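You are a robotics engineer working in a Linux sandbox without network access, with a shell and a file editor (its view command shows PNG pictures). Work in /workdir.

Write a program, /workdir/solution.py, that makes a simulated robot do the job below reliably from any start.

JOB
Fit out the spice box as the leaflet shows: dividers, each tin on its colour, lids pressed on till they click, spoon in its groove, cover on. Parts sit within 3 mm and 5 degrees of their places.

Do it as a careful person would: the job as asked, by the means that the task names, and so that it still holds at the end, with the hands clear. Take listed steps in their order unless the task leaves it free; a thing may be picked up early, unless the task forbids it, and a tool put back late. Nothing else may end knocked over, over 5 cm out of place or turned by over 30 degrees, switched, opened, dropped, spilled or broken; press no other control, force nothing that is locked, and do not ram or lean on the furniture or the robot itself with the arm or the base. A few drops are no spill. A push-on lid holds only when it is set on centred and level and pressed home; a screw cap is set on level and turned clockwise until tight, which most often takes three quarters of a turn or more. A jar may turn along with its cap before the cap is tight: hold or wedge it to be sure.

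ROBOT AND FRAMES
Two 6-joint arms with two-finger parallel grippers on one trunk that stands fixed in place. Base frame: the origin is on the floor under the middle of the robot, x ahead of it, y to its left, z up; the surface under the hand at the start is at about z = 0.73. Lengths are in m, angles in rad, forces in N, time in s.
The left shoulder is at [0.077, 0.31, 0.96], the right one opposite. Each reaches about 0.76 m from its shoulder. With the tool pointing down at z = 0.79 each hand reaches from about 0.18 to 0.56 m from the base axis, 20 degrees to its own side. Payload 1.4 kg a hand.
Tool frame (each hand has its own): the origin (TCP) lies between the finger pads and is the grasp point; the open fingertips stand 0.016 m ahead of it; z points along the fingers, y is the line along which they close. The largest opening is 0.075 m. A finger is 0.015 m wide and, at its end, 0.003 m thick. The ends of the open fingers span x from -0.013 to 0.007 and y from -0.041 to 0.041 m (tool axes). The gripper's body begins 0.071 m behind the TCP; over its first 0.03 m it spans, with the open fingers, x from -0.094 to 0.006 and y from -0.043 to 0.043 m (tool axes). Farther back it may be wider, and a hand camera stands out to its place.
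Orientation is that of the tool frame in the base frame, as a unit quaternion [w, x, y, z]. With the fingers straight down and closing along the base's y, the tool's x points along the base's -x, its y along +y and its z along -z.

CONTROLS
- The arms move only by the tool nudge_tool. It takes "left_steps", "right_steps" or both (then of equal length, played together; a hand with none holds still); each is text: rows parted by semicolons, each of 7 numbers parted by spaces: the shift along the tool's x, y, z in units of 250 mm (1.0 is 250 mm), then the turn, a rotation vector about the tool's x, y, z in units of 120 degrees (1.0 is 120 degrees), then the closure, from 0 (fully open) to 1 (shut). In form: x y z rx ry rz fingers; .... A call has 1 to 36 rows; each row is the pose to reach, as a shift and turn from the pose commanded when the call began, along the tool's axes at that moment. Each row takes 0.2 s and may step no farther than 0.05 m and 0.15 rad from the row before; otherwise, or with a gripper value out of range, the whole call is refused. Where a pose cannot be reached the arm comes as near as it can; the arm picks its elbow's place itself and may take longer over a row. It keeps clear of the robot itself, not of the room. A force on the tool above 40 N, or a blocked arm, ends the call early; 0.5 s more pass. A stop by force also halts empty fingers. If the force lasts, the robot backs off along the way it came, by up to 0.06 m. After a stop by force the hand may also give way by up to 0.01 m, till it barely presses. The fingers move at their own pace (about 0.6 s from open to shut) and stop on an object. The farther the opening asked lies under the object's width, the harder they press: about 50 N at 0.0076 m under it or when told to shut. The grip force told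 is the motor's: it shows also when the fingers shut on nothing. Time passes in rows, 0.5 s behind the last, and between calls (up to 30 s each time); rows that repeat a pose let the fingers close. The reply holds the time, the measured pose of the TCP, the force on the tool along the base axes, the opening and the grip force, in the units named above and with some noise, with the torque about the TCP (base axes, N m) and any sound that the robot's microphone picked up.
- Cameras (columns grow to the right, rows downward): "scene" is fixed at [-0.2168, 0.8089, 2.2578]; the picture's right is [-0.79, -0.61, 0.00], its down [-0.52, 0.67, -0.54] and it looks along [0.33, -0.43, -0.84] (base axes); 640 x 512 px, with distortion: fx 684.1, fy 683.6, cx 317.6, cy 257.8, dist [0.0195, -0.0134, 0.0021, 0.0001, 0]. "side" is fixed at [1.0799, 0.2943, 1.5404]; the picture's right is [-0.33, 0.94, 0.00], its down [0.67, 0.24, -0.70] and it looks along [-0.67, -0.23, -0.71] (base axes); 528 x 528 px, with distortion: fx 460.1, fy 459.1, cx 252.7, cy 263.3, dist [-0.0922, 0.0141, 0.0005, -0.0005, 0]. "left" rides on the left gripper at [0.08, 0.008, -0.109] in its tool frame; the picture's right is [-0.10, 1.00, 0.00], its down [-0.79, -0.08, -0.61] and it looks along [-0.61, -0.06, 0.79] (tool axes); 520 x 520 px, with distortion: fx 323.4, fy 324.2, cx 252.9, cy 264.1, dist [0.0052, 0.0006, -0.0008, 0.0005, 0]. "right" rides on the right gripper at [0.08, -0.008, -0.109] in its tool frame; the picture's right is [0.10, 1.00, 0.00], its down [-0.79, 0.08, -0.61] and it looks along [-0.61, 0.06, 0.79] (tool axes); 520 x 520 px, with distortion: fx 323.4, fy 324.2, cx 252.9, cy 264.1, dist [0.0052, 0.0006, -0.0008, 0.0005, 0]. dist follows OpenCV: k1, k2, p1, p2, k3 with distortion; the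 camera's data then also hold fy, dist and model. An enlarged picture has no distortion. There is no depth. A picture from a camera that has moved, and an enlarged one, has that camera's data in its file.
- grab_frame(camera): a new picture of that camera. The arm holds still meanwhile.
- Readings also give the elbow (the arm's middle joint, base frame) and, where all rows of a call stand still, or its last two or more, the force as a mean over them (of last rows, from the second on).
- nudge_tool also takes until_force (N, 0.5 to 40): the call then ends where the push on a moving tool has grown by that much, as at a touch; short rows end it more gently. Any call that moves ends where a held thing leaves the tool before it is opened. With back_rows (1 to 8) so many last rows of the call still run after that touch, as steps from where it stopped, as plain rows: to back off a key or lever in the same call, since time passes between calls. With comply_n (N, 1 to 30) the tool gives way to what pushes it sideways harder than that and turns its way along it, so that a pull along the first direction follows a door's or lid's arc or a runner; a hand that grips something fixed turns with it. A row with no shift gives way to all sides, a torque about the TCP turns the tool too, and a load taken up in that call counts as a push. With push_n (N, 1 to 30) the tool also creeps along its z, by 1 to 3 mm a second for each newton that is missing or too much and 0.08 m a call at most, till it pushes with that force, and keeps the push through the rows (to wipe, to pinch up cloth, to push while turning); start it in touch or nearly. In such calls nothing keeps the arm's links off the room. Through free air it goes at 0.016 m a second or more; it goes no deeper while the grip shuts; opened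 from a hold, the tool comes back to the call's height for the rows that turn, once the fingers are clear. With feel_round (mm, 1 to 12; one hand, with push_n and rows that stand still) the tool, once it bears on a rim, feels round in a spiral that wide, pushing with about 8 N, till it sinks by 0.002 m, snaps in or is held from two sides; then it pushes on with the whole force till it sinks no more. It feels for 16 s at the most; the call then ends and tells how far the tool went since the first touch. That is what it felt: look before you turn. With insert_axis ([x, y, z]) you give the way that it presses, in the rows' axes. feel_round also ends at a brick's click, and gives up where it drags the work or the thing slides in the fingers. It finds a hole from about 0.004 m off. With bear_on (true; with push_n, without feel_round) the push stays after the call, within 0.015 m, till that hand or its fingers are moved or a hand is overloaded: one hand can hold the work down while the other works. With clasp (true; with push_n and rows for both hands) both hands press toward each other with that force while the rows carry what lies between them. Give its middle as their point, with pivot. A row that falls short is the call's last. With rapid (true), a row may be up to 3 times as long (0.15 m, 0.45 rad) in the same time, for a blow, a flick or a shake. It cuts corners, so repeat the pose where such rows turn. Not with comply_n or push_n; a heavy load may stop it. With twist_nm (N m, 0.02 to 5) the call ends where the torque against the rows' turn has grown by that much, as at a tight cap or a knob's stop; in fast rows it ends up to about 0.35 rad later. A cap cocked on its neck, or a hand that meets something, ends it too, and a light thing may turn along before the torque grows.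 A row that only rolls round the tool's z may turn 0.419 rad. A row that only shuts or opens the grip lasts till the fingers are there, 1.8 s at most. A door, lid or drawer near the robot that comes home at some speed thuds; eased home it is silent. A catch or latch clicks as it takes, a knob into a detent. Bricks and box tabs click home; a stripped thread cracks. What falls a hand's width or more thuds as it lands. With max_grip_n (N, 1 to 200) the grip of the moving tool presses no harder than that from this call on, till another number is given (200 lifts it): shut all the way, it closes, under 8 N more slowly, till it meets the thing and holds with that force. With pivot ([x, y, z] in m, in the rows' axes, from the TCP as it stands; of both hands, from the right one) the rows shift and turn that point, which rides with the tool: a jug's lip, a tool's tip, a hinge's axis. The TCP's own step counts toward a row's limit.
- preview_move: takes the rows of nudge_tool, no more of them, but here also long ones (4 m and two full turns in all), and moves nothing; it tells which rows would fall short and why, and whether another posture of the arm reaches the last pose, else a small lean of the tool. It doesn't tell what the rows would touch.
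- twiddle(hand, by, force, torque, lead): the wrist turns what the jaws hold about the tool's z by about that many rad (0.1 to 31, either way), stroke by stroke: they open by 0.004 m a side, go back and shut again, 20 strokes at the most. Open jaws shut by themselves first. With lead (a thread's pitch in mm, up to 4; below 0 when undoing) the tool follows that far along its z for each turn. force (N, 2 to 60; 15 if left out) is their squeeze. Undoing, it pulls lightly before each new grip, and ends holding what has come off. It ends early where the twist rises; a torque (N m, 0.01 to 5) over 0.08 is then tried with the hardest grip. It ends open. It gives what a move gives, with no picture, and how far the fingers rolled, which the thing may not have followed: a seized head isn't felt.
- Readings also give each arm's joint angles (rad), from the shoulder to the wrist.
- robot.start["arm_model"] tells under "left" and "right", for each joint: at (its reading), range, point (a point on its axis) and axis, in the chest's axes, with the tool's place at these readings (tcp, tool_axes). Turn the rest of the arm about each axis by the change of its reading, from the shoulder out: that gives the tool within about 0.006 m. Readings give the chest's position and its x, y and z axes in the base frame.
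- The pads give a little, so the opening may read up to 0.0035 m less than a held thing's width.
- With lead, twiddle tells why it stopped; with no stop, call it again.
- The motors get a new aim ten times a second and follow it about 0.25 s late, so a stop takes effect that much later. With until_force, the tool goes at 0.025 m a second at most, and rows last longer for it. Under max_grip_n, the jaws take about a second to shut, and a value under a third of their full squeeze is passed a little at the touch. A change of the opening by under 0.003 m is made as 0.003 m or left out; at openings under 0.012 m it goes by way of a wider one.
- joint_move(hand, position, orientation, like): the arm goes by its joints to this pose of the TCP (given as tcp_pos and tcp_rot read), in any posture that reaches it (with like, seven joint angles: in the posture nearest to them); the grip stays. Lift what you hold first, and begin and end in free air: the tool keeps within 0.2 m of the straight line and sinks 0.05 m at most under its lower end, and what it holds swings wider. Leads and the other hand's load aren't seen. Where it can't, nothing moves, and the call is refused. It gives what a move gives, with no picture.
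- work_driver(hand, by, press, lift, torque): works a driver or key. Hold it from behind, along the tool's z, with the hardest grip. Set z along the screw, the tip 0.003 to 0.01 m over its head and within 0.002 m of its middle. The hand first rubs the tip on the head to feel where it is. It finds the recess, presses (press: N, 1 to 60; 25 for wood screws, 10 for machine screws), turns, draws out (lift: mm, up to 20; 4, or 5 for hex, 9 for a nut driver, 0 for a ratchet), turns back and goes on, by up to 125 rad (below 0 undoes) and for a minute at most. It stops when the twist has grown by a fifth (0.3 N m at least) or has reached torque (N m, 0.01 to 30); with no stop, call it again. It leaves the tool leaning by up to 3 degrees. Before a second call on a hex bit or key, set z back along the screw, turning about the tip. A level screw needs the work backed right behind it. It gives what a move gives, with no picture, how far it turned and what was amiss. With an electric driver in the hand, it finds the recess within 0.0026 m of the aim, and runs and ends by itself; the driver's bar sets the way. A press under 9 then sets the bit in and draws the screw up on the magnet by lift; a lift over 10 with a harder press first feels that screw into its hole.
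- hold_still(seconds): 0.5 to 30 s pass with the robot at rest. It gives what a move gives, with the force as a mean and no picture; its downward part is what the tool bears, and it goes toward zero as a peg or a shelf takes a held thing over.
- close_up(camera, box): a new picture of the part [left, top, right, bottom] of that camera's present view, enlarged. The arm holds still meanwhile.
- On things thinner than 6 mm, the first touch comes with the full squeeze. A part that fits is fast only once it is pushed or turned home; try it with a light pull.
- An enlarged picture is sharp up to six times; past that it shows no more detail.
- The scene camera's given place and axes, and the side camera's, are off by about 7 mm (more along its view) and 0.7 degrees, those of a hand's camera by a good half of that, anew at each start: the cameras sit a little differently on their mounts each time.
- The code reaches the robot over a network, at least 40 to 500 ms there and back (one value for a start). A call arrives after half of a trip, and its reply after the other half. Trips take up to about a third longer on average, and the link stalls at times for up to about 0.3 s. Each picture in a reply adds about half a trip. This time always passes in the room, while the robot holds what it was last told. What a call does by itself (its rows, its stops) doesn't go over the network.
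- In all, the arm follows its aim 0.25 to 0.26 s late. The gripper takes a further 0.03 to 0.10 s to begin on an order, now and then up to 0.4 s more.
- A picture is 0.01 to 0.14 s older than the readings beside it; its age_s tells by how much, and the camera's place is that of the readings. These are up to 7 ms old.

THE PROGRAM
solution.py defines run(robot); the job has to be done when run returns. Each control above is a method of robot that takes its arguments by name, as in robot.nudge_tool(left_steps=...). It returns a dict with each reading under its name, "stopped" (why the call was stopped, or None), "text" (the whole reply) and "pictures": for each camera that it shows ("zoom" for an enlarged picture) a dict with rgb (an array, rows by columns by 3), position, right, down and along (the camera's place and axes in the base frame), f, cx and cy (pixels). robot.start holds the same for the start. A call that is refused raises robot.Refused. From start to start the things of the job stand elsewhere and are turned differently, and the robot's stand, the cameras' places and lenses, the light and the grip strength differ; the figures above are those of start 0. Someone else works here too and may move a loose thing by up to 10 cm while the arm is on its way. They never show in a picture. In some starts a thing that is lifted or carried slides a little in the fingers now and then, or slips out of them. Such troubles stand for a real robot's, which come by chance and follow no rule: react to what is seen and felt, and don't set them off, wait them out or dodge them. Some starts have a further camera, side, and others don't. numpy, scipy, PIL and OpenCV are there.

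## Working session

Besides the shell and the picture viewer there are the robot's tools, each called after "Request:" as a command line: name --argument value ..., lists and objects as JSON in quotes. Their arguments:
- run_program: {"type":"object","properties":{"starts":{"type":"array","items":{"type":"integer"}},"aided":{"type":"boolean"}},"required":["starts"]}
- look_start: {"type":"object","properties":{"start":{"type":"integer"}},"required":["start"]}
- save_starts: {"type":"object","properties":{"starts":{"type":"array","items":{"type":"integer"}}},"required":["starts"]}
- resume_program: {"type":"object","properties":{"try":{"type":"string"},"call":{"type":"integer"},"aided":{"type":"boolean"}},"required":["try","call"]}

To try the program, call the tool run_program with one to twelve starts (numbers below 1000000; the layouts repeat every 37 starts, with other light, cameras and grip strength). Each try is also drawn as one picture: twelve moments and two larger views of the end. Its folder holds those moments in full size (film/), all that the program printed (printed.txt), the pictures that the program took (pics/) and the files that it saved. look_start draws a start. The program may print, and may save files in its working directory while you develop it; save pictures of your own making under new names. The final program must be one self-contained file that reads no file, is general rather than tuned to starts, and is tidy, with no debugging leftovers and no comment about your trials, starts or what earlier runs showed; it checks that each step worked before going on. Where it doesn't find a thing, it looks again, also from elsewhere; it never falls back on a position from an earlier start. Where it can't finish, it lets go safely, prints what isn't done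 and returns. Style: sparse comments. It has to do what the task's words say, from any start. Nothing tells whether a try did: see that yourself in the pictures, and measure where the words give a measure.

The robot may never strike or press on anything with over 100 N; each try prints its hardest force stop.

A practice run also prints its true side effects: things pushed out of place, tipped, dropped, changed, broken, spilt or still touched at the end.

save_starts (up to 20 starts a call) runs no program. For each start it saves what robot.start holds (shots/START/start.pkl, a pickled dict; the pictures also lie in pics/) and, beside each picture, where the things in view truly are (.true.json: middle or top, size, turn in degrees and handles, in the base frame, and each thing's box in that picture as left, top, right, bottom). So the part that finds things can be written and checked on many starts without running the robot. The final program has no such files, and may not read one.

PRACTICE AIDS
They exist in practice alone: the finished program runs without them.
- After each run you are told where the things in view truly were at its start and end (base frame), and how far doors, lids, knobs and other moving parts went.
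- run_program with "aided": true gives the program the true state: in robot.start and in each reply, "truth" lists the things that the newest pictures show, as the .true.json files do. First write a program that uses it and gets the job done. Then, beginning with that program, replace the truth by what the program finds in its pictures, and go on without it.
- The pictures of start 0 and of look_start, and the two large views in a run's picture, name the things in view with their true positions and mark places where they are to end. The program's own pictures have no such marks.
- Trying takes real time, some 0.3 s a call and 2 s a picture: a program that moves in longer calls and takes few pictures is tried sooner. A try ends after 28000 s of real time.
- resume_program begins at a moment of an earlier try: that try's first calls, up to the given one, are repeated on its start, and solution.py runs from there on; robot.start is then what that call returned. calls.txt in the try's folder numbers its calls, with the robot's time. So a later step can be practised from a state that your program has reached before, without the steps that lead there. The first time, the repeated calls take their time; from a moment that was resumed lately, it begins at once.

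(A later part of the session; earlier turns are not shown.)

```bash
cd /workdir && cat src/arm.py src/core.py
```

```text
from kin import *  #dev
from shapes import *  #dev

OPEN = 0.075
ROW = np.array([0.25] * 3 + [np.radians(120)] * 3)
MASSES = np.array([0, 1.4, 0.98, 0.46, 0.35, 0.7])
# Errors of an arm: six joint zeros, the give of four joints under load, and the place and tilt of its foot.
ERROR_MEAN = np.r_[np.radians([0, 0.26, -0.77, 0.3, 0, 0, 0.05, 0.13, 0.54, 1]), 0.002, -0.001, -0.0027, 0, -0.0145]
ERROR_SPREAD = np.r_[np.radians([0.5, 0.25, 0.3, 2.5, 2, 2.5, 0.02, 0.07, 0.1, 0.2]), 0.012, 0.004, 0.002, 0.004, 0.006]
# How far each joint may rest from its aim, held by friction.
PLAY = np.radians([0.15, 0.25, 0.3, 0.48, 0.5, 0.53])

# The plate that carries the arms, as the motors keep clear of it and as the cameras see it.
PLATE = np.array([[-0.3, -0.46, 0.79], [0.15, 0.46, 0.86]])
PLATE_POINTS = lattice(PLATE[0], PLATE[1] + [0.018, 0, 0], 0.02)
# How far each joint gives under a torque, per N m.
GIVE = np.radians([0.15, 0.22, 0.32, 6.0, 6.4, 5.7])


class Trouble(Exception):
    pass


class Missing(Trouble):
    def __init__(self, thing):
        super().__init__(f"the {thing.name} is not where it was")
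        self.thing = thing


def raised(T, height):
    return frame(UP * height) @ T


class Link:
    """The robot, with its latest readings."""

    def __init__(self, robot):
        self.robot, self.last, self.sounds, self.unsure = robot, robot.start, "", set()

    def call(self, control, **arguments):
        try:
            reply = getattr(self.robot, control)(**arguments)
        except self.robot.Refused as refusal:
            raise Trouble(f"{control} was refused: {refusal}")
        if "left_tcp_pos" in reply:
            self.last = reply
        self.sounds += str(reply.get("heard") or "")
        return reply


class Arm:
    """One arm. Poses are true poses of the TCP unless they are called told."""

    def __init__(self, link, name):
        self.link, self.name = link, name
        self.chain = Chain(link.last, name)
        self.mount = MOUNT[name]
        self.errors = ERROR_MEAN.copy()
        self.aim = self.told()
        self.lens, self.skew, self.holding = None, np.eye(4), 0
        self.closure = float(np.clip(1 - self.reading("opening") / OPEN, 0, 1))

    def reading(self, what):
        return self.link.last[f"{self.name}_{what}"]

    def told(self):
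        return frame(self.reading("tcp_pos"), from_quat(self.reading("tcp_rot")))

    def sensitivity(self, told):
        """The tool's shift and turn, in base axes, for each of the arm's errors."""
        q = self.chain.joints(told)
        P, A, T = self.chain.axes(q)
        centres = np.array([P[0], (P[1] + P[2]) / 2, (P[2] + P[3]) / 2, (P[3] + P[4]) / 2, P[5],
                            apply(T, [-0.03, 0, -0.11])])
        torque = [A[i] @ np.cross(MASSES[i:] @ (centres[i:] - P[i]), -9.81 * UP) for i in range(1, 5)]
        J = np.vstack([np.cross(A, T[:3, 3] - P).T, A.T])
        tilt = np.vstack([np.cross(np.eye(3)[:2], T[:3, 3] - P[0]).T, np.eye(3)[:, :2]])
        return q, np.hstack([J, J[:, 1:5] * torque, np.eye(6)[:, :3], tilt]), np.array(torque)

    def mounting(self):
        foot = frame(self.chain.point[0])
        return foot @ twist(np.r_[self.errors[10:], 0]) @ inv(foot)

    def true(self, told):
        q, _, torque = self.sensitivity(told)
        bent = q + self.errors[:6] + np.r_[0, self.errors[6:10] * torque, 0]
        return self.skew @ self.mounting() @ self.chain.fk(bent) @ inv(self.chain.fk(q)) @ told

    def order(self, T):
        told = T
        for _ in range(3):
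            told = told @ inv(self.true(told)) @ T
        return told

    def pose(self):
        return self.true(self.told())

    def posture(self, T):
        return self.chain.joints(inv(self.mounting()) @ T)

    def slack(self, T):
        q = self.posture(T)
        return min(self.chain.slack(q - self.errors[:6]), self.chain.slack(q) + 0.05)

    def span(self, T):
        """How far T is from the shoulder, seen from above."""
        return float(np.linalg.norm(T[:2, 3] - self.chain.base))

    def reaches(self, T, margin=0.06):
        return self.slack(T) > margin

    def berth(self, T, P):
        """The gap that the motors reckon between these points of the hand and the robot's plate or shoulder."""
        if T[0, 3] > 0.32:
            return 0.05
        P = apply(self.chain.fk(self.posture(T) - self.errors[:6]), P)
        shoulder = np.maximum(np.linalg.norm(P[:, :2] - self.chain.base, axis=1) - 0.045, PLATE[1, 2] - P[:, 2])
        return float(np.minimum(np.maximum(PLATE[0] - P, P - PLATE[1]).max(1), shoulder).min())

    def blinded(self, T):
        """How far the plate stands in the camera's way to the fingers' place at T, from a little over it."""
        eye, (front, _, top) = apply(raised(T, 0.05), self.mount[:3, 3]), PLATE_POINTS.max(0)
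        return max(front + 0.015 - np.interp(top, [T[2, 3], eye[2]], [T[0, 3], eye[0]]), 0)

    def within_reach(self, T):
        """T, drawn in toward the shoulder or pushed out as far as it takes to reach it."""
        out = np.r_[unit(T[:2, 3] - self.chain.base), 0]
        for shift in np.r_[0, np.outer(np.arange(0.005, 0.2, 0.005), [-1, 1]).ravel()]:
            if self.reaches(frame(out * shift) @ T):
                return frame(out * shift) @ T
        return None

    def nearest(self, T):
        T = self.within_reach(T)
        if T is None:
            raise Trouble(f"a pose is out of the {self.name} arm's reach")
        return T

    def route(self, A, B, step=0.035):
        """Poses from A to B that turn about the vertical as far as they can, so that a load stays upright."""
        w, _, _, z = to_quat(B[:3, :3] @ A[:3, :3].T)
        turn = wrap(2 * np.arctan2(z, w))
        for turn in (turn, turn - 2 * np.pi * np.sign(turn)):
            rest = rotvec(A[:3, :3].T @ rot(-UP * turn) @ B[:3, :3])
            n = int(max(np.linalg.norm(B[:3, 3] - A[:3, 3]) / step, (abs(turn) + np.linalg.norm(rest)) / 0.13)) + 1
            path = [frame(A[:3, 3] + (B[:3, 3] - A[:3, 3]) * s, rot(UP * turn * s) @ A[:3, :3] @ rot(rest * s))
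                    for s in np.arange(1, n) / n]
            path = [T if self.reaches(T, 0.02) else self.within_reach(T) for T in path]
            if all(T is not None for T in path):
                return path + [B]
        raise Trouble(f"the {self.name} arm finds no way")

    def send(self, aims):
        """Play told poses as rows."""
        rows = [self.aim]
        for T in aims:
            d = untwist(inv(rows[-1]) @ T)
            n = int(max(np.linalg.norm(d[:3]) / 0.045, np.linalg.norm(d[3:]) / 0.145)) + 1
            rows += [rows[-1] @ twist(d * k / n) for k in range(1, n + 1)]
        for first in range(1, len(rows), 36):
            part = rows[first:first + 36]
            text = "; ".join(" ".join(f"{v:.5f}" for v in [*untwist(inv(self.aim) @ T) / ROW, self.closure])
                             for T in part)
            reply = self.link.call("nudge_tool", **{f"{self.name}_steps": text})
            self.aim, short = part[-1], reply["stopped"] or "out of reach" in reply["text"]
            if short:
                __import__("devkit").note("SHORT", reply["text"].split("\n")[0][:200])  #dev
                self.aim = self.told()
                self.link.unsure |= {"left", "right"} if reply["stopped"] else {self.name}
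            if self.reading("opening") < self.holding:
                raise Trouble(f"the {self.name} hand has lost its hold")
            if reply["stopped"]:
                raise Trouble(reply["stopped"])
            if short:
                return

    def follow(self, path):
        self.send([self.order(T) for T in path])

    def move(self, T, step=0.035, rest=2):
        self.follow(self.route(self.true(self.aim), T, step) + [T] * rest)

    def sync(self):
        """In free air, give the aim anew where a stop or a push has left it unknown."""
        astray = np.abs(self.chain.joints(self.aim) - np.array(self.reading("joint angles"))[JOINTS]) / PLAY
        if self.name in self.link.unsure or astray.max() > 5:
            __import__("devkit").note("  sync", self.name, self.name in self.link.unsure, astray)  #dev
            with contextlib.suppress(Trouble):
                self.link.call("joint_move", hand=self.name, position=self.aim[:3, 3].tolist(),
                               orientation=to_quat(self.aim[:3, :3]), like=self.reading("joint angles"))
                self.link.unsure.discard(self.name)

    def shaken(self, aims, sizes):
        """Told poses with every joint swung to and fro by so many times its play."""
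        swing = PLAY * [1, 0.6, -0.6, 1, 1, 1]
        return [self.chain.fk(self.chain.joints(T) + swing * size * (-1) ** (k // 2))
                for k, (T, size) in enumerate(zip(aims, sizes))]

    def wrist_turns(self, point, shift, yaw=0.0):
        """Turns of the three wrist joints that shift a point of the tool sideways and turn it about the vertical."""
        J = self.chain.jacobian(self.chain.joints(self.aim))
        J[:3] += np.cross(J[3:].T, self.aim[:3, :3] @ point).T
        return np.r_[0, 0, 0, np.linalg.solve(J[[0, 1, 5], 3:], np.r_[shift[:2], yaw])]

    def wiggle(self, aims, point, axes, sizes):
        """Go through told poses while the wrist sways a point along two level axes and about the vertical."""
        k = np.arange(1, len(aims) + 1)
        turns = np.array([self.wrist_turns(point, axes[:3, 0]), self.wrist_turns(point, axes[:3, 1]),
                          self.wrist_turns(point, 0 * UP, 1)])
        waves = np.sin(2 * np.pi * np.outer(k, [1 / 4.3, 1 / 8, 1 / 5.5])) * sizes @ turns
        fade = np.minimum((len(aims) - k) / 6, 1)
        self.send([self.chain.fk(self.chain.joints(T) + w * f) for T, w, f in zip(aims, waves, fade)])

    def line(self, shift, step):
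        n = int(np.linalg.norm(shift) / step) + 1
        return [frame(shift * k / n) @ self.aim for k in range(1, n + 1)]

    def slide(self, shift, step=0.004):
        self.send(self.line(np.asarray(shift, float), step))

    def lag(self, T):
        """T, moved out by as much as the hand trails inward on its way down."""
        return frame(0.0016 * np.r_[unit(T[:2, 3] - self.chain.base), 0]) @ T

    def descend(self, T, height):
        """Come down on T from this height, with the joints freed of their friction and their lag made up for."""
        top = self.nearest(raised(T, height))
        path = [self.order(P) for P in self.route(self.true(self.aim), top, 0.015)]
        path += self.shaken([path[-1]] * 9, np.linspace(2.5, 0, 9))
        self.send(path + [self.order(self.lag(P)) for P in self.route(top, T, 0.005)])

    def trim(self, T, point=(0, 0, 0), level=0.0007, upright=np.inf, tries=6):
        """Bring a point of the tool to where T has it: sideways by the light wrist joints, in height by the shoulder."""
        last = np.zeros(6)
        for attempt in range(tries + 1):
            now = self.pose()
            miss = np.r_[apply(T, point) - apply(now, point), rotvec(T[:3, :3] @ now[:3, :3].T)[2]]
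            high = abs(miss[2]) > upright
            if attempt == tries or (np.hypot(*miss[:2]) < level and abs(miss[3]) < 6 * level and not high):
                return miss
            q, aim = np.array(self.reading("joint angles"))[JOINTS], self.chain.joints(self.aim)
            J = self.chain.jacobian(q)
            J[:3] += np.cross(J[3:].T, now[:3, :3] @ point).T
            rows, joints = ([0, 1, 2, 3], [1, 3, 4, 5]) if high else ([0, 1, 3], [3, 4, 5])
            turn = np.zeros(6)
            turn[joints] = np.clip(np.linalg.solve(J[[0, 1, 2, 5]][np.ix_(rows, joints)], miss[rows]), -0.03, 0.03)
            way = np.sign(turn) * (np.abs(turn) > 0.001)
            ahead = np.where(way == last, np.clip(way * (aim - q), 0.8 * PLAY, 2 * PLAY), 0.8 * PLAY)
            goal, last = np.where(way != 0, q + turn + way * ahead, aim), np.where(way != 0, way, last)
            self.send([self.chain.fk(aim + (goal - aim) * s) for s in (0.6, 1)])

    def pressing(self, aim, point, force):
        """The aim that makes a point of the tool, at rest under this aim, press straight down with this force."""
        q = self.chain.joints(aim)
        J = self.chain.jacobian(q)
        return self.chain.fk(q - GIVE * force * (J[2] + np.cross(J[3:].T, aim[:3, :3] @ point)[:, 2]))

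    def grip(self, opening):
        self.closure = float(np.clip(1 - opening / OPEN, 0, 1))
        self.send([self.aim] * 2)

    def look(self, box=None):
        if box is None:
            view = self.lens = View(self.link.call("grab_frame", camera=self.name)["pictures"][self.name])
        else:
            view = View(self.link.call("close_up", camera=self.name, box=box)["pictures"]["zoom"])
        view.arm, view.opening = self, self.reading("opening")
        self.place(view)
        return view

    def zoom(self, P):
        """An enlarged picture of the points P."""
        uv = self.lens.pixels(apply(inv(self.pose() @ self.mount), P))
        half = np.clip(np.ptp(uv, axis=0).max() / 2 + 4, 44, 250)
        centre = np.clip((uv.min(0) + uv.max(0)) / 2, half, self.lens.w - half)
        return self.look([int(v) for v in (*(centre - half), *(centre + half))])

    def place(self, view):
        """Give a view its true pose and mark what the gripper and the plate hide."""
        view.tool = self.true(view.told @ inv(MOUNT[self.name]))
        view.T = view.tool @ self.mount
        view.blocked[:] = 0
        for part in gripper_parts(view.opening):
            view.block(apply(view.tool, part), 0.02)
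        view.block(apply(self.skew @ self.mounting(), PLATE_POINTS), 0.02)
import contextlib
import copy
import functools
import itertools

import cv2
import numpy as np
from scipy.optimize import linear_sum_assignment
from scipy.spatial import cKDTree
from scipy.spatial.transform import Rotation

UP = np.array([0.0, 0.0, 1.0])


def unit(v):
    v = np.asarray(v, float)
    return v / (np.linalg.norm(v, axis=-1, keepdims=True) + 1e-12)


def wrap(a, period=2 * np.pi):
    return (a + period / 2) % period - period / 2


def rot(w):
    return cv2.Rodrigues(np.asarray(w, float).reshape(3, 1))[0]


def rotvec(R):
    return Rotation.from_matrix(R).as_rotvec()


def frame(p=(0, 0, 0), R=None):
    T = np.eye(4)
    T[:3, 3] = p
    if R is not None:
        T[:3, :3] = R
    return T


def flat(x, y, z=0.0, yaw=0.0):
    return frame((x, y, z), rot(UP * yaw))


def inv(T):
    return frame(-T[:3, :3].T @ T[:3, 3], T[:3, :3].T)


def apply(T, P):
    return np.asarray(P, float) @ T[:3, :3].T + T[:3, 3]


def twist(d):
    return frame(d[:3], rot(d[3:]))


def untwist(T):
    return np.r_[T[:3, 3], rotvec(T[:3, :3])]


def yaw_of(T):
    return float(np.arctan2(T[1, 0], T[0, 0]))


def tilt_of(T):
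    return float(np.arccos(np.clip(abs(T[2, 2]), 0, 1)))


def upright(T, pitched=False):
    """T without its tilt, or with no other tilt than that of its x axis."""
    return flat(*T[:3, 3], yaw_of(T)) @ frame(R=rot([0, -np.arcsin(T[2, 0]) * pitched, 0]))


def orthonormal(R):
    U, _, Vt = np.linalg.svd(R)
    return U @ Vt


def from_quat(q):
    return Rotation.from_quat([q[1], q[2], q[3], q[0]]).as_matrix()


def to_quat(R):
    x, y, z, w = Rotation.from_matrix(R).as_quat()
    return [float(w), float(x), float(y), float(z)]


class View:
    """A picture with its lens and the camera's pose T in the base frame."""

    def __init__(self, pic):
        self.rgb = np.asarray(pic["rgb"])
        self.img = self.rgb.astype(np.float32)
        self.h, self.w = self.rgb.shape[:2]
        self.f = np.array([pic["f"], pic.get("fy", pic["f"])], float)
        self.c = np.array([pic["cx"], pic["cy"]], float)
        self.dist = np.array(pic.get("dist", np.zeros(5)), float)
        axes = np.column_stack([pic["right"], pic["down"], pic["along"]])
        self.told = frame(pic["position"], orthonormal(axes))
        self.T = self.told
        self.blocked = np.zeros((self.h, self.w), np.uint8)
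        self.tones = None

    def pixels(self, Pc):
        """Pixels of points given in the camera's frame."""
        xy = Pc[..., :2] / np.maximum(Pc[..., 2:], 1e-4)
        if self.dist.any():
            k1, k2, p1, p2, k3 = self.dist
            x, y = xy[..., 0], xy[..., 1]
            r2 = np.minimum(x * x + y * y, 2.0)
            s = 1 + r2 * (k1 + r2 * (k2 + r2 * k3))
            xy = np.stack([x * s + 2 * p1 * x * y + p2 * (r2 + 2 * x * x),
                           y * s + p1 * (r2 + 2 * y * y) + 2 * p2 * x * y], -1)
        return xy * self.f + self.c

    def project(self, P):
        return self.pixels(apply(inv(self.T), P))

    def bearings(self, uv):
        uv = np.asarray(uv, float)
        xy = (uv - self.c) / self.f
        for _ in range(6 if self.dist.any() else 0):
            xy = xy + (uv - self.pixels(np.concatenate([xy, np.ones_like(xy[..., :1])], -1))) / self.f
        return np.concatenate([xy, np.ones_like(xy[..., :1])], -1)

    def on_plane(self, uv, z):
        d = self.bearings(uv) @ self.T[:3, :3].T
        return self.T[:3, 3] + d * (z - self.T[2, 3]) / np.minimum(d[..., 2:], -1e-3)

    def clear(self, uv):
        """Which pixels lie in the picture and not behind the gripper."""
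        u, v = np.clip(uv[..., 0], 0, self.w - 1).astype(int), np.clip(uv[..., 1], 0, self.h - 1).astype(int)
        return (u > 1) & (u < self.w - 3) & (v > 1) & (v < self.h - 3) & (self.blocked[v, u] == 0)

    def block(self, P, margin):
        """Mark the hull of these points as hidden."""
        P = apply(inv(self.T), P)
        P = P[P[:, 2] > 0.03 * np.hypot(P[:, 0], P[:, 1])]
        if len(P):
            hull = cv2.convexHull((P[:, :2] / P[:, 2:] * self.f + self.c).astype(np.int32))
            cv2.fillConvexPoly(self.blocked, hull, 1)
            cv2.polylines(self.blocked, [hull], True, 1, int(self.f[0] * margin))

    def sample(self, uv, img=None):
        img = self.img if img is None else img
        uv = np.asarray(uv, np.float32)
        n = uv.size // 2
        grid = np.zeros((max(1, -(-n // 1024)) * 1024, 2), np.float32)
        grid[:n] = uv.reshape(-1, 2)
        out = cv2.remap(img, grid.reshape(-1, 1024, 2), None, cv2.INTER_LINEAR, borderMode=cv2.BORDER_REPLICATE)
        return out.reshape((-1,) + img.shape[2:])[:n].reshape(uv.shape[:-1] + img.shape[2:])
```

```bash
cd /workdir && cat src/grasps.py src/things.py
```

```text
from arm import *  #dev
from things import *  #dev
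from plan0 import *  #dev

LEANS = np.radians(np.arange(-30, 56, 5))
TIP = np.array([0, 0, 0.0157])


class Grasp:
    """The tool's pose in a thing's frame, with the thing's width there and the opening to come with.

    The thing is set down at the pose `slant` from the one in which it is to come to rest.
    """

    def __init__(self, T, width=0.0, wide=0.0, cost=0.0, slant=np.eye(4)):
        self.T, self.width, self.wide, self.loose, self.cost = T, width, wide, min(width + 0.008, wide), cost
        self.lean, self.slant = np.arccos(-T[2, 2]), slant


def pinch(x, foot, yaw, lean, width, wide, cost=0.0):
    """A grasp at x along the thing, with the fingertips' lowest corner at the height foot."""
    R = pointing(yaw, lean)
    height = foot + 0.0052 * np.cos(lean) + 0.0055 * abs(np.sin(lean))
    cost += 4 * lean ** 2 + 30 * max(abs(lean) - 0.45, 0) ** 2
    return Grasp(frame([x, 0, height] - R @ [0, 0, 0.0105], R), width, wide, cost)


def grasps_for(thing):
    if thing.kind == "divider":
        best = 0.072 - thing.radius
        return [pinch(x, 0.004, 0, lean, 0.005, 0.019, 25 * abs(x - best) + 4 * lean ** 2) for lean in LEANS[2:-4]
                for x in best + np.arange(-0.05, 0.021, 0.01) if abs(x) < 0.7 * thing.radius]
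    if thing.kind == "tin":
        return [pinch(0, 0.0305, 0, lean, 0.047, 0.066) for lean in LEANS]
    if thing.kind == "lid":
        return [pinch(0, 0.0112, 0, lean, 0.0143, 0.032) for lean in LEANS]
    if thing.kind == "spoon":
        ways = [*itertools.product(np.arange(-0.035, 0.02, 0.01), turns(2), LEANS[:-3]), (-0.049, 0, 0.7), (-0.049, 0, 0.8)]
        return [pinch(x, 0, yaw, lean, 0.006, 0.02, 20 * abs(x - 0.005)) for x, yaw, lean in ways]
    return [pinch(0, 0.0555, yaw, lean, 0.0224, 0.045, 4 * lean ** 2) for yaw in turns(18) for lean in LEANS[3:-4]]


def righting_grasps(thing):
    """Grasps across a tin or a lid that has toppled; let go at a slant on the edge of its foot, it rocks upright."""
    z, r, most = (0.029, 0.0235, 0.55) if thing.kind == "tin" else (0.004, 0.025, 0.85)
    grasps = []
    for side, lean, slant in itertools.product((1, -1), (0.2, 0.5, 0.7, 0.85), (0.5 * most, most)):
        R, edge = pointing(0, side * (lean + slant)), flat(side * r, 0)
        grasps.append(Grasp(frame([0, 0, z] - R @ [0, 0, 0.0115], R), 2 * r, 2 * r + 0.014, slant + lean ** 2,
                            edge @ frame(R=rot([0, side * slant, 0])) @ inv(edge)))
    return grasps


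def strokes(arm, thing):
    """Ways to draw a thing nearer: the first pose of what draws it, its shifts from there, and the cost.

    The shut fingers draw the box from behind its near wall.
    The spoon rakes a lid in by its knob, which it holds in the hollow between bowl and handle.
    """
    out = np.r_[unit(thing.T[:2, 3] - arm.chain.base), 0]
    bearing, found = np.arctan2(out[1], out[0]), []
    if thing.kind == "box":
        inner = -thing.T[:2, :2].T @ out[:2]
        point = apply(thing.T, np.r_[inner * np.min([0.073, 0.043] / np.abs(inner)), 0.014])
        for lean, length in itertools.product((0.2, 0.3, 0.4), (0.05, 0.035)):
            R = pointing(bearing, lean)
            found.append((frame(point - R @ TIP, R), np.outer([0, 0.25, 0.5, 0.75, 1], -length * out), lean - 40 * length))
        return found
    ways = (1, -1), (0, 0.15, -0.15, 0.35, -0.35), (0, 0.07), (0.11, 0.085, 0.06), ((0.013, 0.75), (0.018, 0.57), (0.024, 0.36))
    for side, skew, pitch, length, (along, slope) in itertools.product(*ways):
        knob = flat(*thing.T[:3, 3] + UP * 0.011, bearing + skew)
        way = length * np.array([-np.sin(slope), side * np.cos(slope), 0])
        legs = np.vstack([np.zeros(3), np.outer([0, 0.2, 0.5, 0.75, 1], way) + [0, side * 0.014, 0]]) @ knob[:3, :3].T
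        S = knob @ frame(R=rot([0, -pitch, 0])) @ flat(-along, -side * 0.018)
        found.append((S, legs, 30 * arm.span(frame(legs[-1]) @ thing.T) + 200 * along - 21))
    return found


def stroke_effort(world, arm, thing, T, legs):
    """What speaks against a stroke of the hand from T, and against the thing's way before it."""
    (P, room), others = hand_points(0.0), world.others(thing, world.spoon)
    outline = apply(thing.T, thing.shape.rows[::3, 0]) * [1, 1, 0] + UP * (TABLE + 0.002)
    cost = strain(arm, T, 0.1) + strain(arm, frame(legs[-1]) @ T, 0.1) + world.misgiving(T)
    for way in (legs[-1], legs[-3], np.zeros(3)) if np.isfinite(cost) else ():
        gap = world.clearance(apply(frame(way) @ T, P), room, thing, world.spoon)
        free = min(world.distance(outline + way, others).min(), (outline + way)[:, 1].min() - world.wall - 0.01)
        if gap < 0.002 or way.any() and free < 0.002:
            return np.inf
        cost += 50 * (max(0.008 - gap, 0) + max(0.008 - free, 0))
    return cost


def best_stroke(world, arm, thing, hold):
    """The cost, the tool's first pose and the shifts of the best stroke; hold is the tool's pose in what draws."""
    best = np.inf, None, None
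    for S, legs, cost in sorted(strokes(arm, thing), key=lambda stroke: stroke[2]):
        if cost < best[0]:
            best = min(best, (cost + stroke_effort(world, arm, thing, S @ hold, legs), S @ hold, legs), key=lambda b: b[0])
    return best


def lookouts(world, arm, point):
    """Two poses from which an arm sees this point of the table from different sides."""
    bearing, found = np.arctan2(*(point[:2] - arm.chain.base)[::-1]), []
    for yaw, lean, roll in itertools.product((0, 0.5, -0.5, 1, -1), np.arange(-0.45, 0.8, 0.15), (0, 0.3, -0.3)):
        T = gazing(arm, point, pointing(bearing + yaw, lean) @ rot([roll, 0, 0]), 0.32)
        eye = apply(T, arm.mount[:3, 3])
        if T[2, 3] > TABLE + 0.14 and min(T[0, 3], eye[0]) > 0.21 and world.headroom(T) > 0.03:
            found.append((strain(arm, T, 0) + 10 * np.sum((eye - point)[:2] ** 2) + 0.1 * yaw ** 2, eye, T))
    pairs = list(itertools.combinations([f for f in found if f[0] < 1.5], 2))
    pair = min(pairs, key=lambda p: p[0][0] + p[1][0] + 8 * max(0.2 - np.linalg.norm(p[0][1] - p[1][1]), 0), default=())
    return [T for _, _, T in pair]


def strain(arm, T, care):
    """What speaks against the posture that holds the tool at T; infinite where it is out of reach."""
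    idle = PARK["right" if arm.name == "left" else "left"]
    if np.linalg.norm(apply(T, [[0, 0, 0], [0.08, 0, -0.11], [0, 0, -0.2]])[:, :2] - idle[:2], axis=1).min() < 0.2:
        return np.inf
    slack = arm.slack(T)
    if slack > 0.05:
        slack = min(slack, arm.slack(raised(T, 0.03)) + 0.02)
    if slack < 0.05:
        return np.inf
    q = arm.posture(T)
    bend = 2 * np.arccos(min(np.cos(arm.chain.bend(q) / 2) + 0.012, 0.997))
    return 30 * max(0.2 - slack, 0) ** 2 + 0.05 * q[5] ** 2 + care * (1 / np.sin(min(bend, np.pi / 2)) - 1) ** 2


def efforts(world, arm, thing, grasps, T, placing, before=None):
    """For each grasp of a thing at T: the least cost, and the pose in which the hand then has the thing.

    Grasps that failed `before` are passed over. Near the robot, a flat thing may be rolled a little in taking it.
    """
    rolls = (0, -0.08, 0.08, -0.16, 0.16) if thing.kind in ("divider", "spoon") and T[0, 3] < 0.3 and not placing else (0,)
    stances = [thing.stand(T) @ frame(R=rot(UP * yaw) @ rot([roll, 0, 0])) for yaw in thing.symmetry for roll in rolls]
    found = [(np.inf, None)] * len(grasps)
    for k, grasp in enumerate(grasps):
        if before and before[k][1] is None:
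            continue
        P, room = hand_points(grasp.loose if placing else grasp.wide)
        best = found[k]
        poses = [S @ grasp.slant if placing else S for S in stances]
        askew = [0, 20, 0] if placing or not thing.astray else [1.5, 20, 0]
        costs = [askew @ (S @ grasp.T)[2, :3] ** 2 + strain(arm, S @ grasp.T, 2.0 if placing else 0.4) for S in poses]
        for cost, S in sorted(zip(costs, poses), key=lambda s: s[0]):
            if cost >= best[0]:
                break
            gap, berth = world.clearance(apply(S @ grasp.T, P), room, thing), arm.berth(S @ grasp.T, P)
            if gap > 0.001 and berth > -0.005:
                cost += 150 * max(0.005 - gap, 0) + 120 * max(0.018 - berth, 0) + world.misgiving(S @ grasp.T)
                cost += 30 * arm.blinded(S @ grasp.T)
                best = min(best, (cost, S), key=lambda b: b[0])
        found[k] = best
    return found


class Trip:
    """The cheapest way for one arm to bring a thing from one pose to another, given the efforts at both."""

    def __init__(self, arm, thing, grasps, picks, places, care=1.0):
        costs = [care * g.cost + a[0] + b[0] for g, a, b in zip(grasps, picks, places)]
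        k = int(np.argmin(costs))
        self.arm, self.thing, self.cost, self.grasp = arm, thing, costs[k], grasps[k]
        self.source, self.target = picks[k][1], places[k][1]
        self.final, self.inside, self.errand, self.faults = False, False, None, 0

    def goal(self, height=0.0, offset=np.eye(4)):
        """The tool's pose that holds the thing so high over its seat."""
        return raised(self.box.T @ self.seat @ offset @ inv(self.held), height)
from hunt import *  #dev

RESTING = [0.02, 0.02, 0.002, 0.004, 0.004, 0.3]
FALLEN = [0.01, 0.01, 0.01, 0.15, 0.15, 0.15]


def turns(count, period=2 * np.pi):
    return np.arange(count) * period / count


# For each kind of thing that is not round: the turns at which to seek its pattern, and the poses that look alike in it.
SWEEPS = {"box": (turns(60), [np.eye(4)]),
          "rack": (turns(24, np.pi), [flat(0, y, 0, yaw) for y in (0, 0.034, -0.034) for yaw in turns(2)]),
          "spoon": (turns(90), [flat(0, 0, 0, yaw) for yaw in turns(2)]),
          "cover": (turns(24, np.pi), [flat(0, 0, 0, yaw) for yaw in turns(2, np.pi)])}
INSET = {"box": 0.02, "rack": 0.02, "cover": 0.02, "spoon": 0.0025}


class Thing:
    """Something on the table, with its pose T while that is known, and its seat in the box if it has one.

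    It is astray while it lies tipped or on top of something.
    """

    def __init__(self, kind, shape, pattern=None, radius=0.024, symmetry=24, seat=None, name=None, skin=None):
        self.kind, self.name, self.shape, self.pattern, self.skin = kind, name or kind, shape, pattern, skin
        self.radius, self.symmetry, self.seat = radius, turns(symmetry), seat
        self.T = self.last = self.tin = None
        self.done, self.fast, self.astray, self.tries, self.riders = False, False, False, 0, {}

    def put(self, T):
        self.T = T
        for rider, seat in self.riders.items():
            rider.put(None if T is None else T @ seat)

    def stand(self, T):
        """T without the tilt that the thing would not keep in a grip."""
        return T if self.astray and self.kind in ("tin", "lid", "cover") else upright(T, self.kind == "spoon")

    def carry(self, rider, T):
        self.riders[rider] = inv(self.T) @ T
        rider.put(T)

    def load(self):
        """This thing and all that it carries."""
        return [self] + [t for rider in self.riders for t in rider.load()]

    def turned_round(self, T):
        """The pose with the ends of a tin swapped, and its label where it was."""
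        return T @ frame([0, 0, 0.0385], rot([np.pi, 0, 0]))

    def outline(self, T):
        """The shape to fit at the pose T."""
        if self.kind == "tin" and T[2, 2] < 0.9:
            return tin_shape(self.colour, True)

        def parts(thing, T):
            return [(thing.shape, T)] + [p for rider, seat in thing.riders.items() for p in parts(rider, T @ seat)]
        return Group(parts(self, np.eye(4)))


class World:
    """The things, where they stand, and the room that they leave."""

    def __init__(self):
        self.box = Thing("box", box_shape(), FRAME_PATTERN, 0.1, 1)
        self.rack = Thing("rack", rack_shape(), RACK_PATTERN, 0.055, 1)
        self.leaflet = Thing("leaflet", leaflet_shape(), LEAFLET_PATTERN, 0.2, 1)
        self.dividers = [Thing("divider", divider_shape(0.09, (-0.03, 0.03)), None, 0.09, 2, flat(0, 0), "long divider")]
        self.dividers += [Thing("divider", divider_shape(0.06), None, 0.06, 2, flat(x, 0, 0, np.pi / 2), "short divider")
                          for x in (0.03, -0.03)]
        self.tins = [Thing("tin", tin_shape(colour), tin_pattern(colour), seat=flat(*at), name=f"{colour} tin",
                           skin=tin_skin(colour))
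                     for colour, at in SPOTS.items()]
        for tin, colour in zip(self.tins, SPOTS):
            tin.colour = colour
        self.lids = [Thing("lid", lid_shape(), LID_PATTERN, skin=LID_SKIN) for _ in SPOTS]
        self.spoon = Thing("spoon", spoon_shape(), SPOON_PATTERN, 0.054, 1, flat(0, -0.079, 0.02), skin=SPOON_SKIN)
        self.cover = Thing("cover", cover_shape(), COVER_PATTERN, 0.13, 2, flat(0, -0.0182, 0.02), skin=COVER_SKIN)
        self.rack.riders = {d: flat(0, y, 0.006) for d, y in zip(self.dividers, (0.034, 0, -0.034))}
        self.parts = [*self.dividers, *self.tins, *self.lids, self.spoon, self.cover]
        self.things = [self.box, self.leaflet, self.rack, *self.parts]
        self.wall, self.mishaps = AREA[2], []

    def todo(self):
        return [t for t in self.parts if not t.done]

    def take(self, thing):
        for t in self.things:
            t.riders.pop(thing, None)
        thing.put(None)
        thing.astray = False

    def lose(self, thing):
        if thing.T is not None:
            thing.last = thing.T
        self.take(thing)

    def stow(self, thing, T):
        """Note that a thing stands at T in the box; a lid that is fast has taken its tin along."""
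        if thing.fast:
            self.box.carry(thing.tin, T @ flat(0, 0, -NECK))
        (thing.tin or self.box).carry(thing, T)

    def offset(self, thing):
        return inv(self.box.T @ thing.seat) @ thing.T

    def placed(self, thing):
        """Whether a thing stands near enough to its seat; slots and the rim centre what is down in them."""
        X = self.offset(thing)
        turned = len(thing.symmetry) < 3 and abs(wrap(yaw_of(X), 2 * np.pi / len(thing.symmetry))) > 0.065
        near = 0.004 if thing.kind in ("divider", "cover") else min(0.0019 + 0.0001 * thing.tries, 0.0025)
        return not turned and np.hypot(*X[:2, 3]) < near

    def misgiving(self, T):
        """What speaks against a pose of the tool that is like one at which something went wrong."""
        cost = 0.0
        for bad in self.mishaps:
            X = inv(bad) @ T
            tips = (np.sum(X[:3, 3] ** 2) + 0.02 ** 2 * (1 - X[1, 1] ** 2)) / 0.013 ** 2
            cost += 0.5 * np.exp(-tips) * (1 + np.exp(-(3 - np.trace(X[:3, :3])) / 0.2 ** 2))
        return cost

    def others(self, *these):
        return [t for t in self.things if t.T is not None and t not in these]

    def scene(self, *without):
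        return [(t.shape, t.T) for t in self.others(self.leaflet, *without)]

    def around(self, thing, T):
        """Shapes and poses of what may hide a thing at T."""
        return [(t.shape, t.T) for t in self.others(self.leaflet, thing.tin, *thing.load())
                if np.linalg.norm(t.T[:2, 3] - T[:2, 3]) < t.radius + thing.radius + 0.1]

    def distance(self, P, things):
        gap = np.full(len(P), 1.0)
        for t in things:
            near = np.linalg.norm(P[:, :2] - t.T[:2, 3], axis=1) < 1.5 * t.radius + 0.09
            if near.any():
                gap[near] = np.minimum(gap[near], t.shape.distance(apply(inv(t.T), P[near])))
        return gap

    def clearance(self, P, room, *ignored):
        """The least gap between points, less the room that each wants, and anything around."""
        fixed = np.minimum(P[:, 1] - self.wall - 0.01, P[:, 2] - TABLE + 0.006)
        return float(np.min(np.minimum(fixed, self.distance(P, self.others(*ignored))) - room))

    def headroom(self, T):
        """The gap between a hand at T, with what it may hold, and the leaflet or the wall."""
        P = apply(T, np.vstack([hand_points(0.075)[0][::3], lattice((-0.025,) * 3, (0.025, 0.025, 0.04), 0.03)]))
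        leaflet = [] if self.leaflet.T is None else [self.leaflet]
        return float(min(self.distance(P, leaflet).min(), P[:, 1].min() - self.wall))

    def best_views(self, thing, T, views, count):
        def worth(view):
            P = apply(T, thing.shape.rows[::4, 0])
            seen = view.clear(view.project(P)) & (apply(inv(view.T), P)[:, 2] > 0.03)
            return seen.mean() ** 2 * unit(view.T[:3, 3] - T[:3, 3])[2] / np.linalg.norm(view.T[:3, 3] - T[:3, 3])
        return [v for v in sorted(views, key=worth, reverse=True)[:count] if worth(v) > 0.05]

    def fit(self, thing, T, view, within=0.012, turn=0.08):
        """Fit a thing that stands on the table to one view."""
        sigma = np.array(FALLEN if thing.astray else RESTING)
        if len(thing.symmetry) > 2:
            sigma[5], turn = 0.001, 0
        if thing is self.spoon and within > 0.015:
            sigma[2:5] = 0.005, 0.1, 0.15
        return Fit([view], thing.outline(T), T, sigma, self.around(thing, T), [within, within, within / 2 * thing.astray, 0, 0, turn])

    def locate(self, thing, plan):
        """Find a thing in the plan's views; returns how sure that is, or 0 where it is not found."""
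        solid = self.others(thing, self.spoon, *self.dividers)

        def taken(xy):
            P = np.column_stack([xy, np.full(len(xy), TABLE + 0.005)])
            return (self.distance(P, solid) < INSET.get(thing.kind, 0.012)) | (xy[:, 1] < self.wall)

        yaws, doubts = SWEEPS.get(thing.kind, ([0.0], [np.eye(4)]))
        sure, places = 0.0, plan.seek(thing.pattern, yaws, 3, taken=taken)
        for score, x, y, yaw in places:
            for doubt in doubts if score > max(0.42, 0.8 * places[0][0]) else ():
                T = flat(x, y, TABLE + FLOOR * (thing is self.box), yaw) @ doubt
                fits = [self.fit(thing, T, view, 0.018, 0.12) for view in self.best_views(thing, T, plan.views, 2)]
                fits = [f for f in fits if f.count > 12]
                if fits and score * np.mean([f.support for f in fits]) > sure:
                    sure, best = score * np.mean([f.support for f in fits]), max(fits, key=lambda f: f.support * f.count ** 0.5)
        thing.sure = sure  #dev
        if sure < 0.2:
            return 0.0
        again = self.fit(thing, thing.stand(best.T), best.traces[0].view, 0.018, 0.04)
        thing.put(thing.stand(max(best, again, key=lambda f: f.support).T))
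        return sure

    def guesses(self, thing, views, centre):
        """Poses near this point in which a thing may have come to rest, each with a score."""
        others, found = self.others(thing), [] if thing.T is None else [(0.7, thing.T)]
        if thing.last is not None and thing.last[2, 3] < TABLE + 0.06:
            found += [(0.7, thing.last), (0.7, flat(*thing.last[:2, 3], TABLE + FLOOR, yaw_of(thing.last)))]
        if thing.skin:
            places = lattice(np.r_[centre[:2] - 0.15, TABLE + 0.005], np.r_[centre[:2] + 0.15, TABLE + 0.125], 0.008)
            alike = [apply(t.T, t.shape.rows[:, 0]) for t in others if t.kind in ("tin", "lid")]
            if thing.kind == "tin":
                found.append((0.7, self.box.T @ thing.seat))
                alike.append(apply(self.box.T @ thing.seat, np.insert(disc(0.023, 0.004), 2, 0, 1)))
            found += Hunt(thing.skin, views, alike).seek(places[self.distance(places, others) > 0.001])
        return found

    def hunt(self, thing, views, centre):
        """Find a thing that may have fallen near this point; returns how sure that is, or 0 where it is not found."""
        others, thing.astray = self.others(thing), True
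        sigma = np.r_[FALLEN[:5], FALLEN[5] if len(thing.symmetry) < 3 else 0.001]

        def tried(score, T):
            scene, shape = self.around(thing, T), thing.outline(T)
            for search in ([0.004, 0.004, 0.006, 0.1, 0.1, 0], [0.002, 0.002, 0.002, 0.05, 0.05, 0]):
                T = Fit(views, shape, T, sigma, scene, search, (0.004, 0.003, 0.002)).T
            fits = [Fit([view], shape, T, sigma / 5, scene) for view in views]
            P = apply(T, thing.shape.rows[:, 0])
            gaps = np.minimum(self.distance(P, others), P[:, 2] - TABLE)
            rests = P[:, 2].min() > TABLE - 0.009 and gaps.min() < 0.016 and self.distance(P.mean(0)[None], others) > -0.004
            worth = score * sum(f.count for f in fits) / (sum(f.sought for f in fits) + 20) * bool(rests)
            self.tried.append((score, worth, gaps.min(), T, fits))  #dev
            return worth, score, T

        found = [tried(*guess) for guess in self.guesses(thing, views, centre)]
        sure, score, T = max(found, key=lambda f: f[0], default=(0, 0, None))
        if sure and thing.kind == "tin" and T[2, 2] < 0.5:
            sure, score, T = max((sure, score, T), tried(score, thing.turned_round(T)), key=lambda f: f[0])
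        if sure < 0.22:
            thing.astray = False
            return 0.0
        thing.astray = T[2, 2] < np.cos(0.08) or T[2, 3] > TABLE + 0.006 or not thing.skin
        thing.put(T if thing.astray else flat(*T[:2, 3], TABLE, yaw_of(T)))
        return sure

    def review(self, thing, views):
        """Place anew what a thing may have struck as it fell."""
        for t in self.others(thing, self.box, self.leaflet, *self.box.load(), *self.dividers):
            if np.linalg.norm(t.T[:2, 3] - thing.T[:2, 3]) < 0.1 + t.radius + thing.radius:
                fits = [self.fit(t, t.T, view, 0.018) for view in self.best_views(t, t.T, views, 2)]
                fit = max(fits, key=lambda f: f.count, default=None)
                if fit and fit.count > 30 and fit.support > 0.55:
                    t.put(t.stand(fit.T))

    def find_room(self, views):
        """Find the leaflet, and the wall where the table ends on the right."""
        plan = Plan(views, (*AREA[:1], 0.95, -0.7, 0.6), 0.008, 0.25)
        _, x, y, yaw = plan.seek(LEAFLET_PATTERN, np.linspace(-0.6, 0.6, 31))[0]
        self.leaflet.put(flat(x, y, TABLE, yaw))
        rows = (plan.xy[:, 0, 0] > 0.3) & (plan.xy[:, 0, 0] < 0.7)
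        wood = np.percentile(plan.layer("table", 0.0)[rows], 70, axis=0) > 0.5
        self.wall = plan.xy[0, np.argmax(wood), 1]
```

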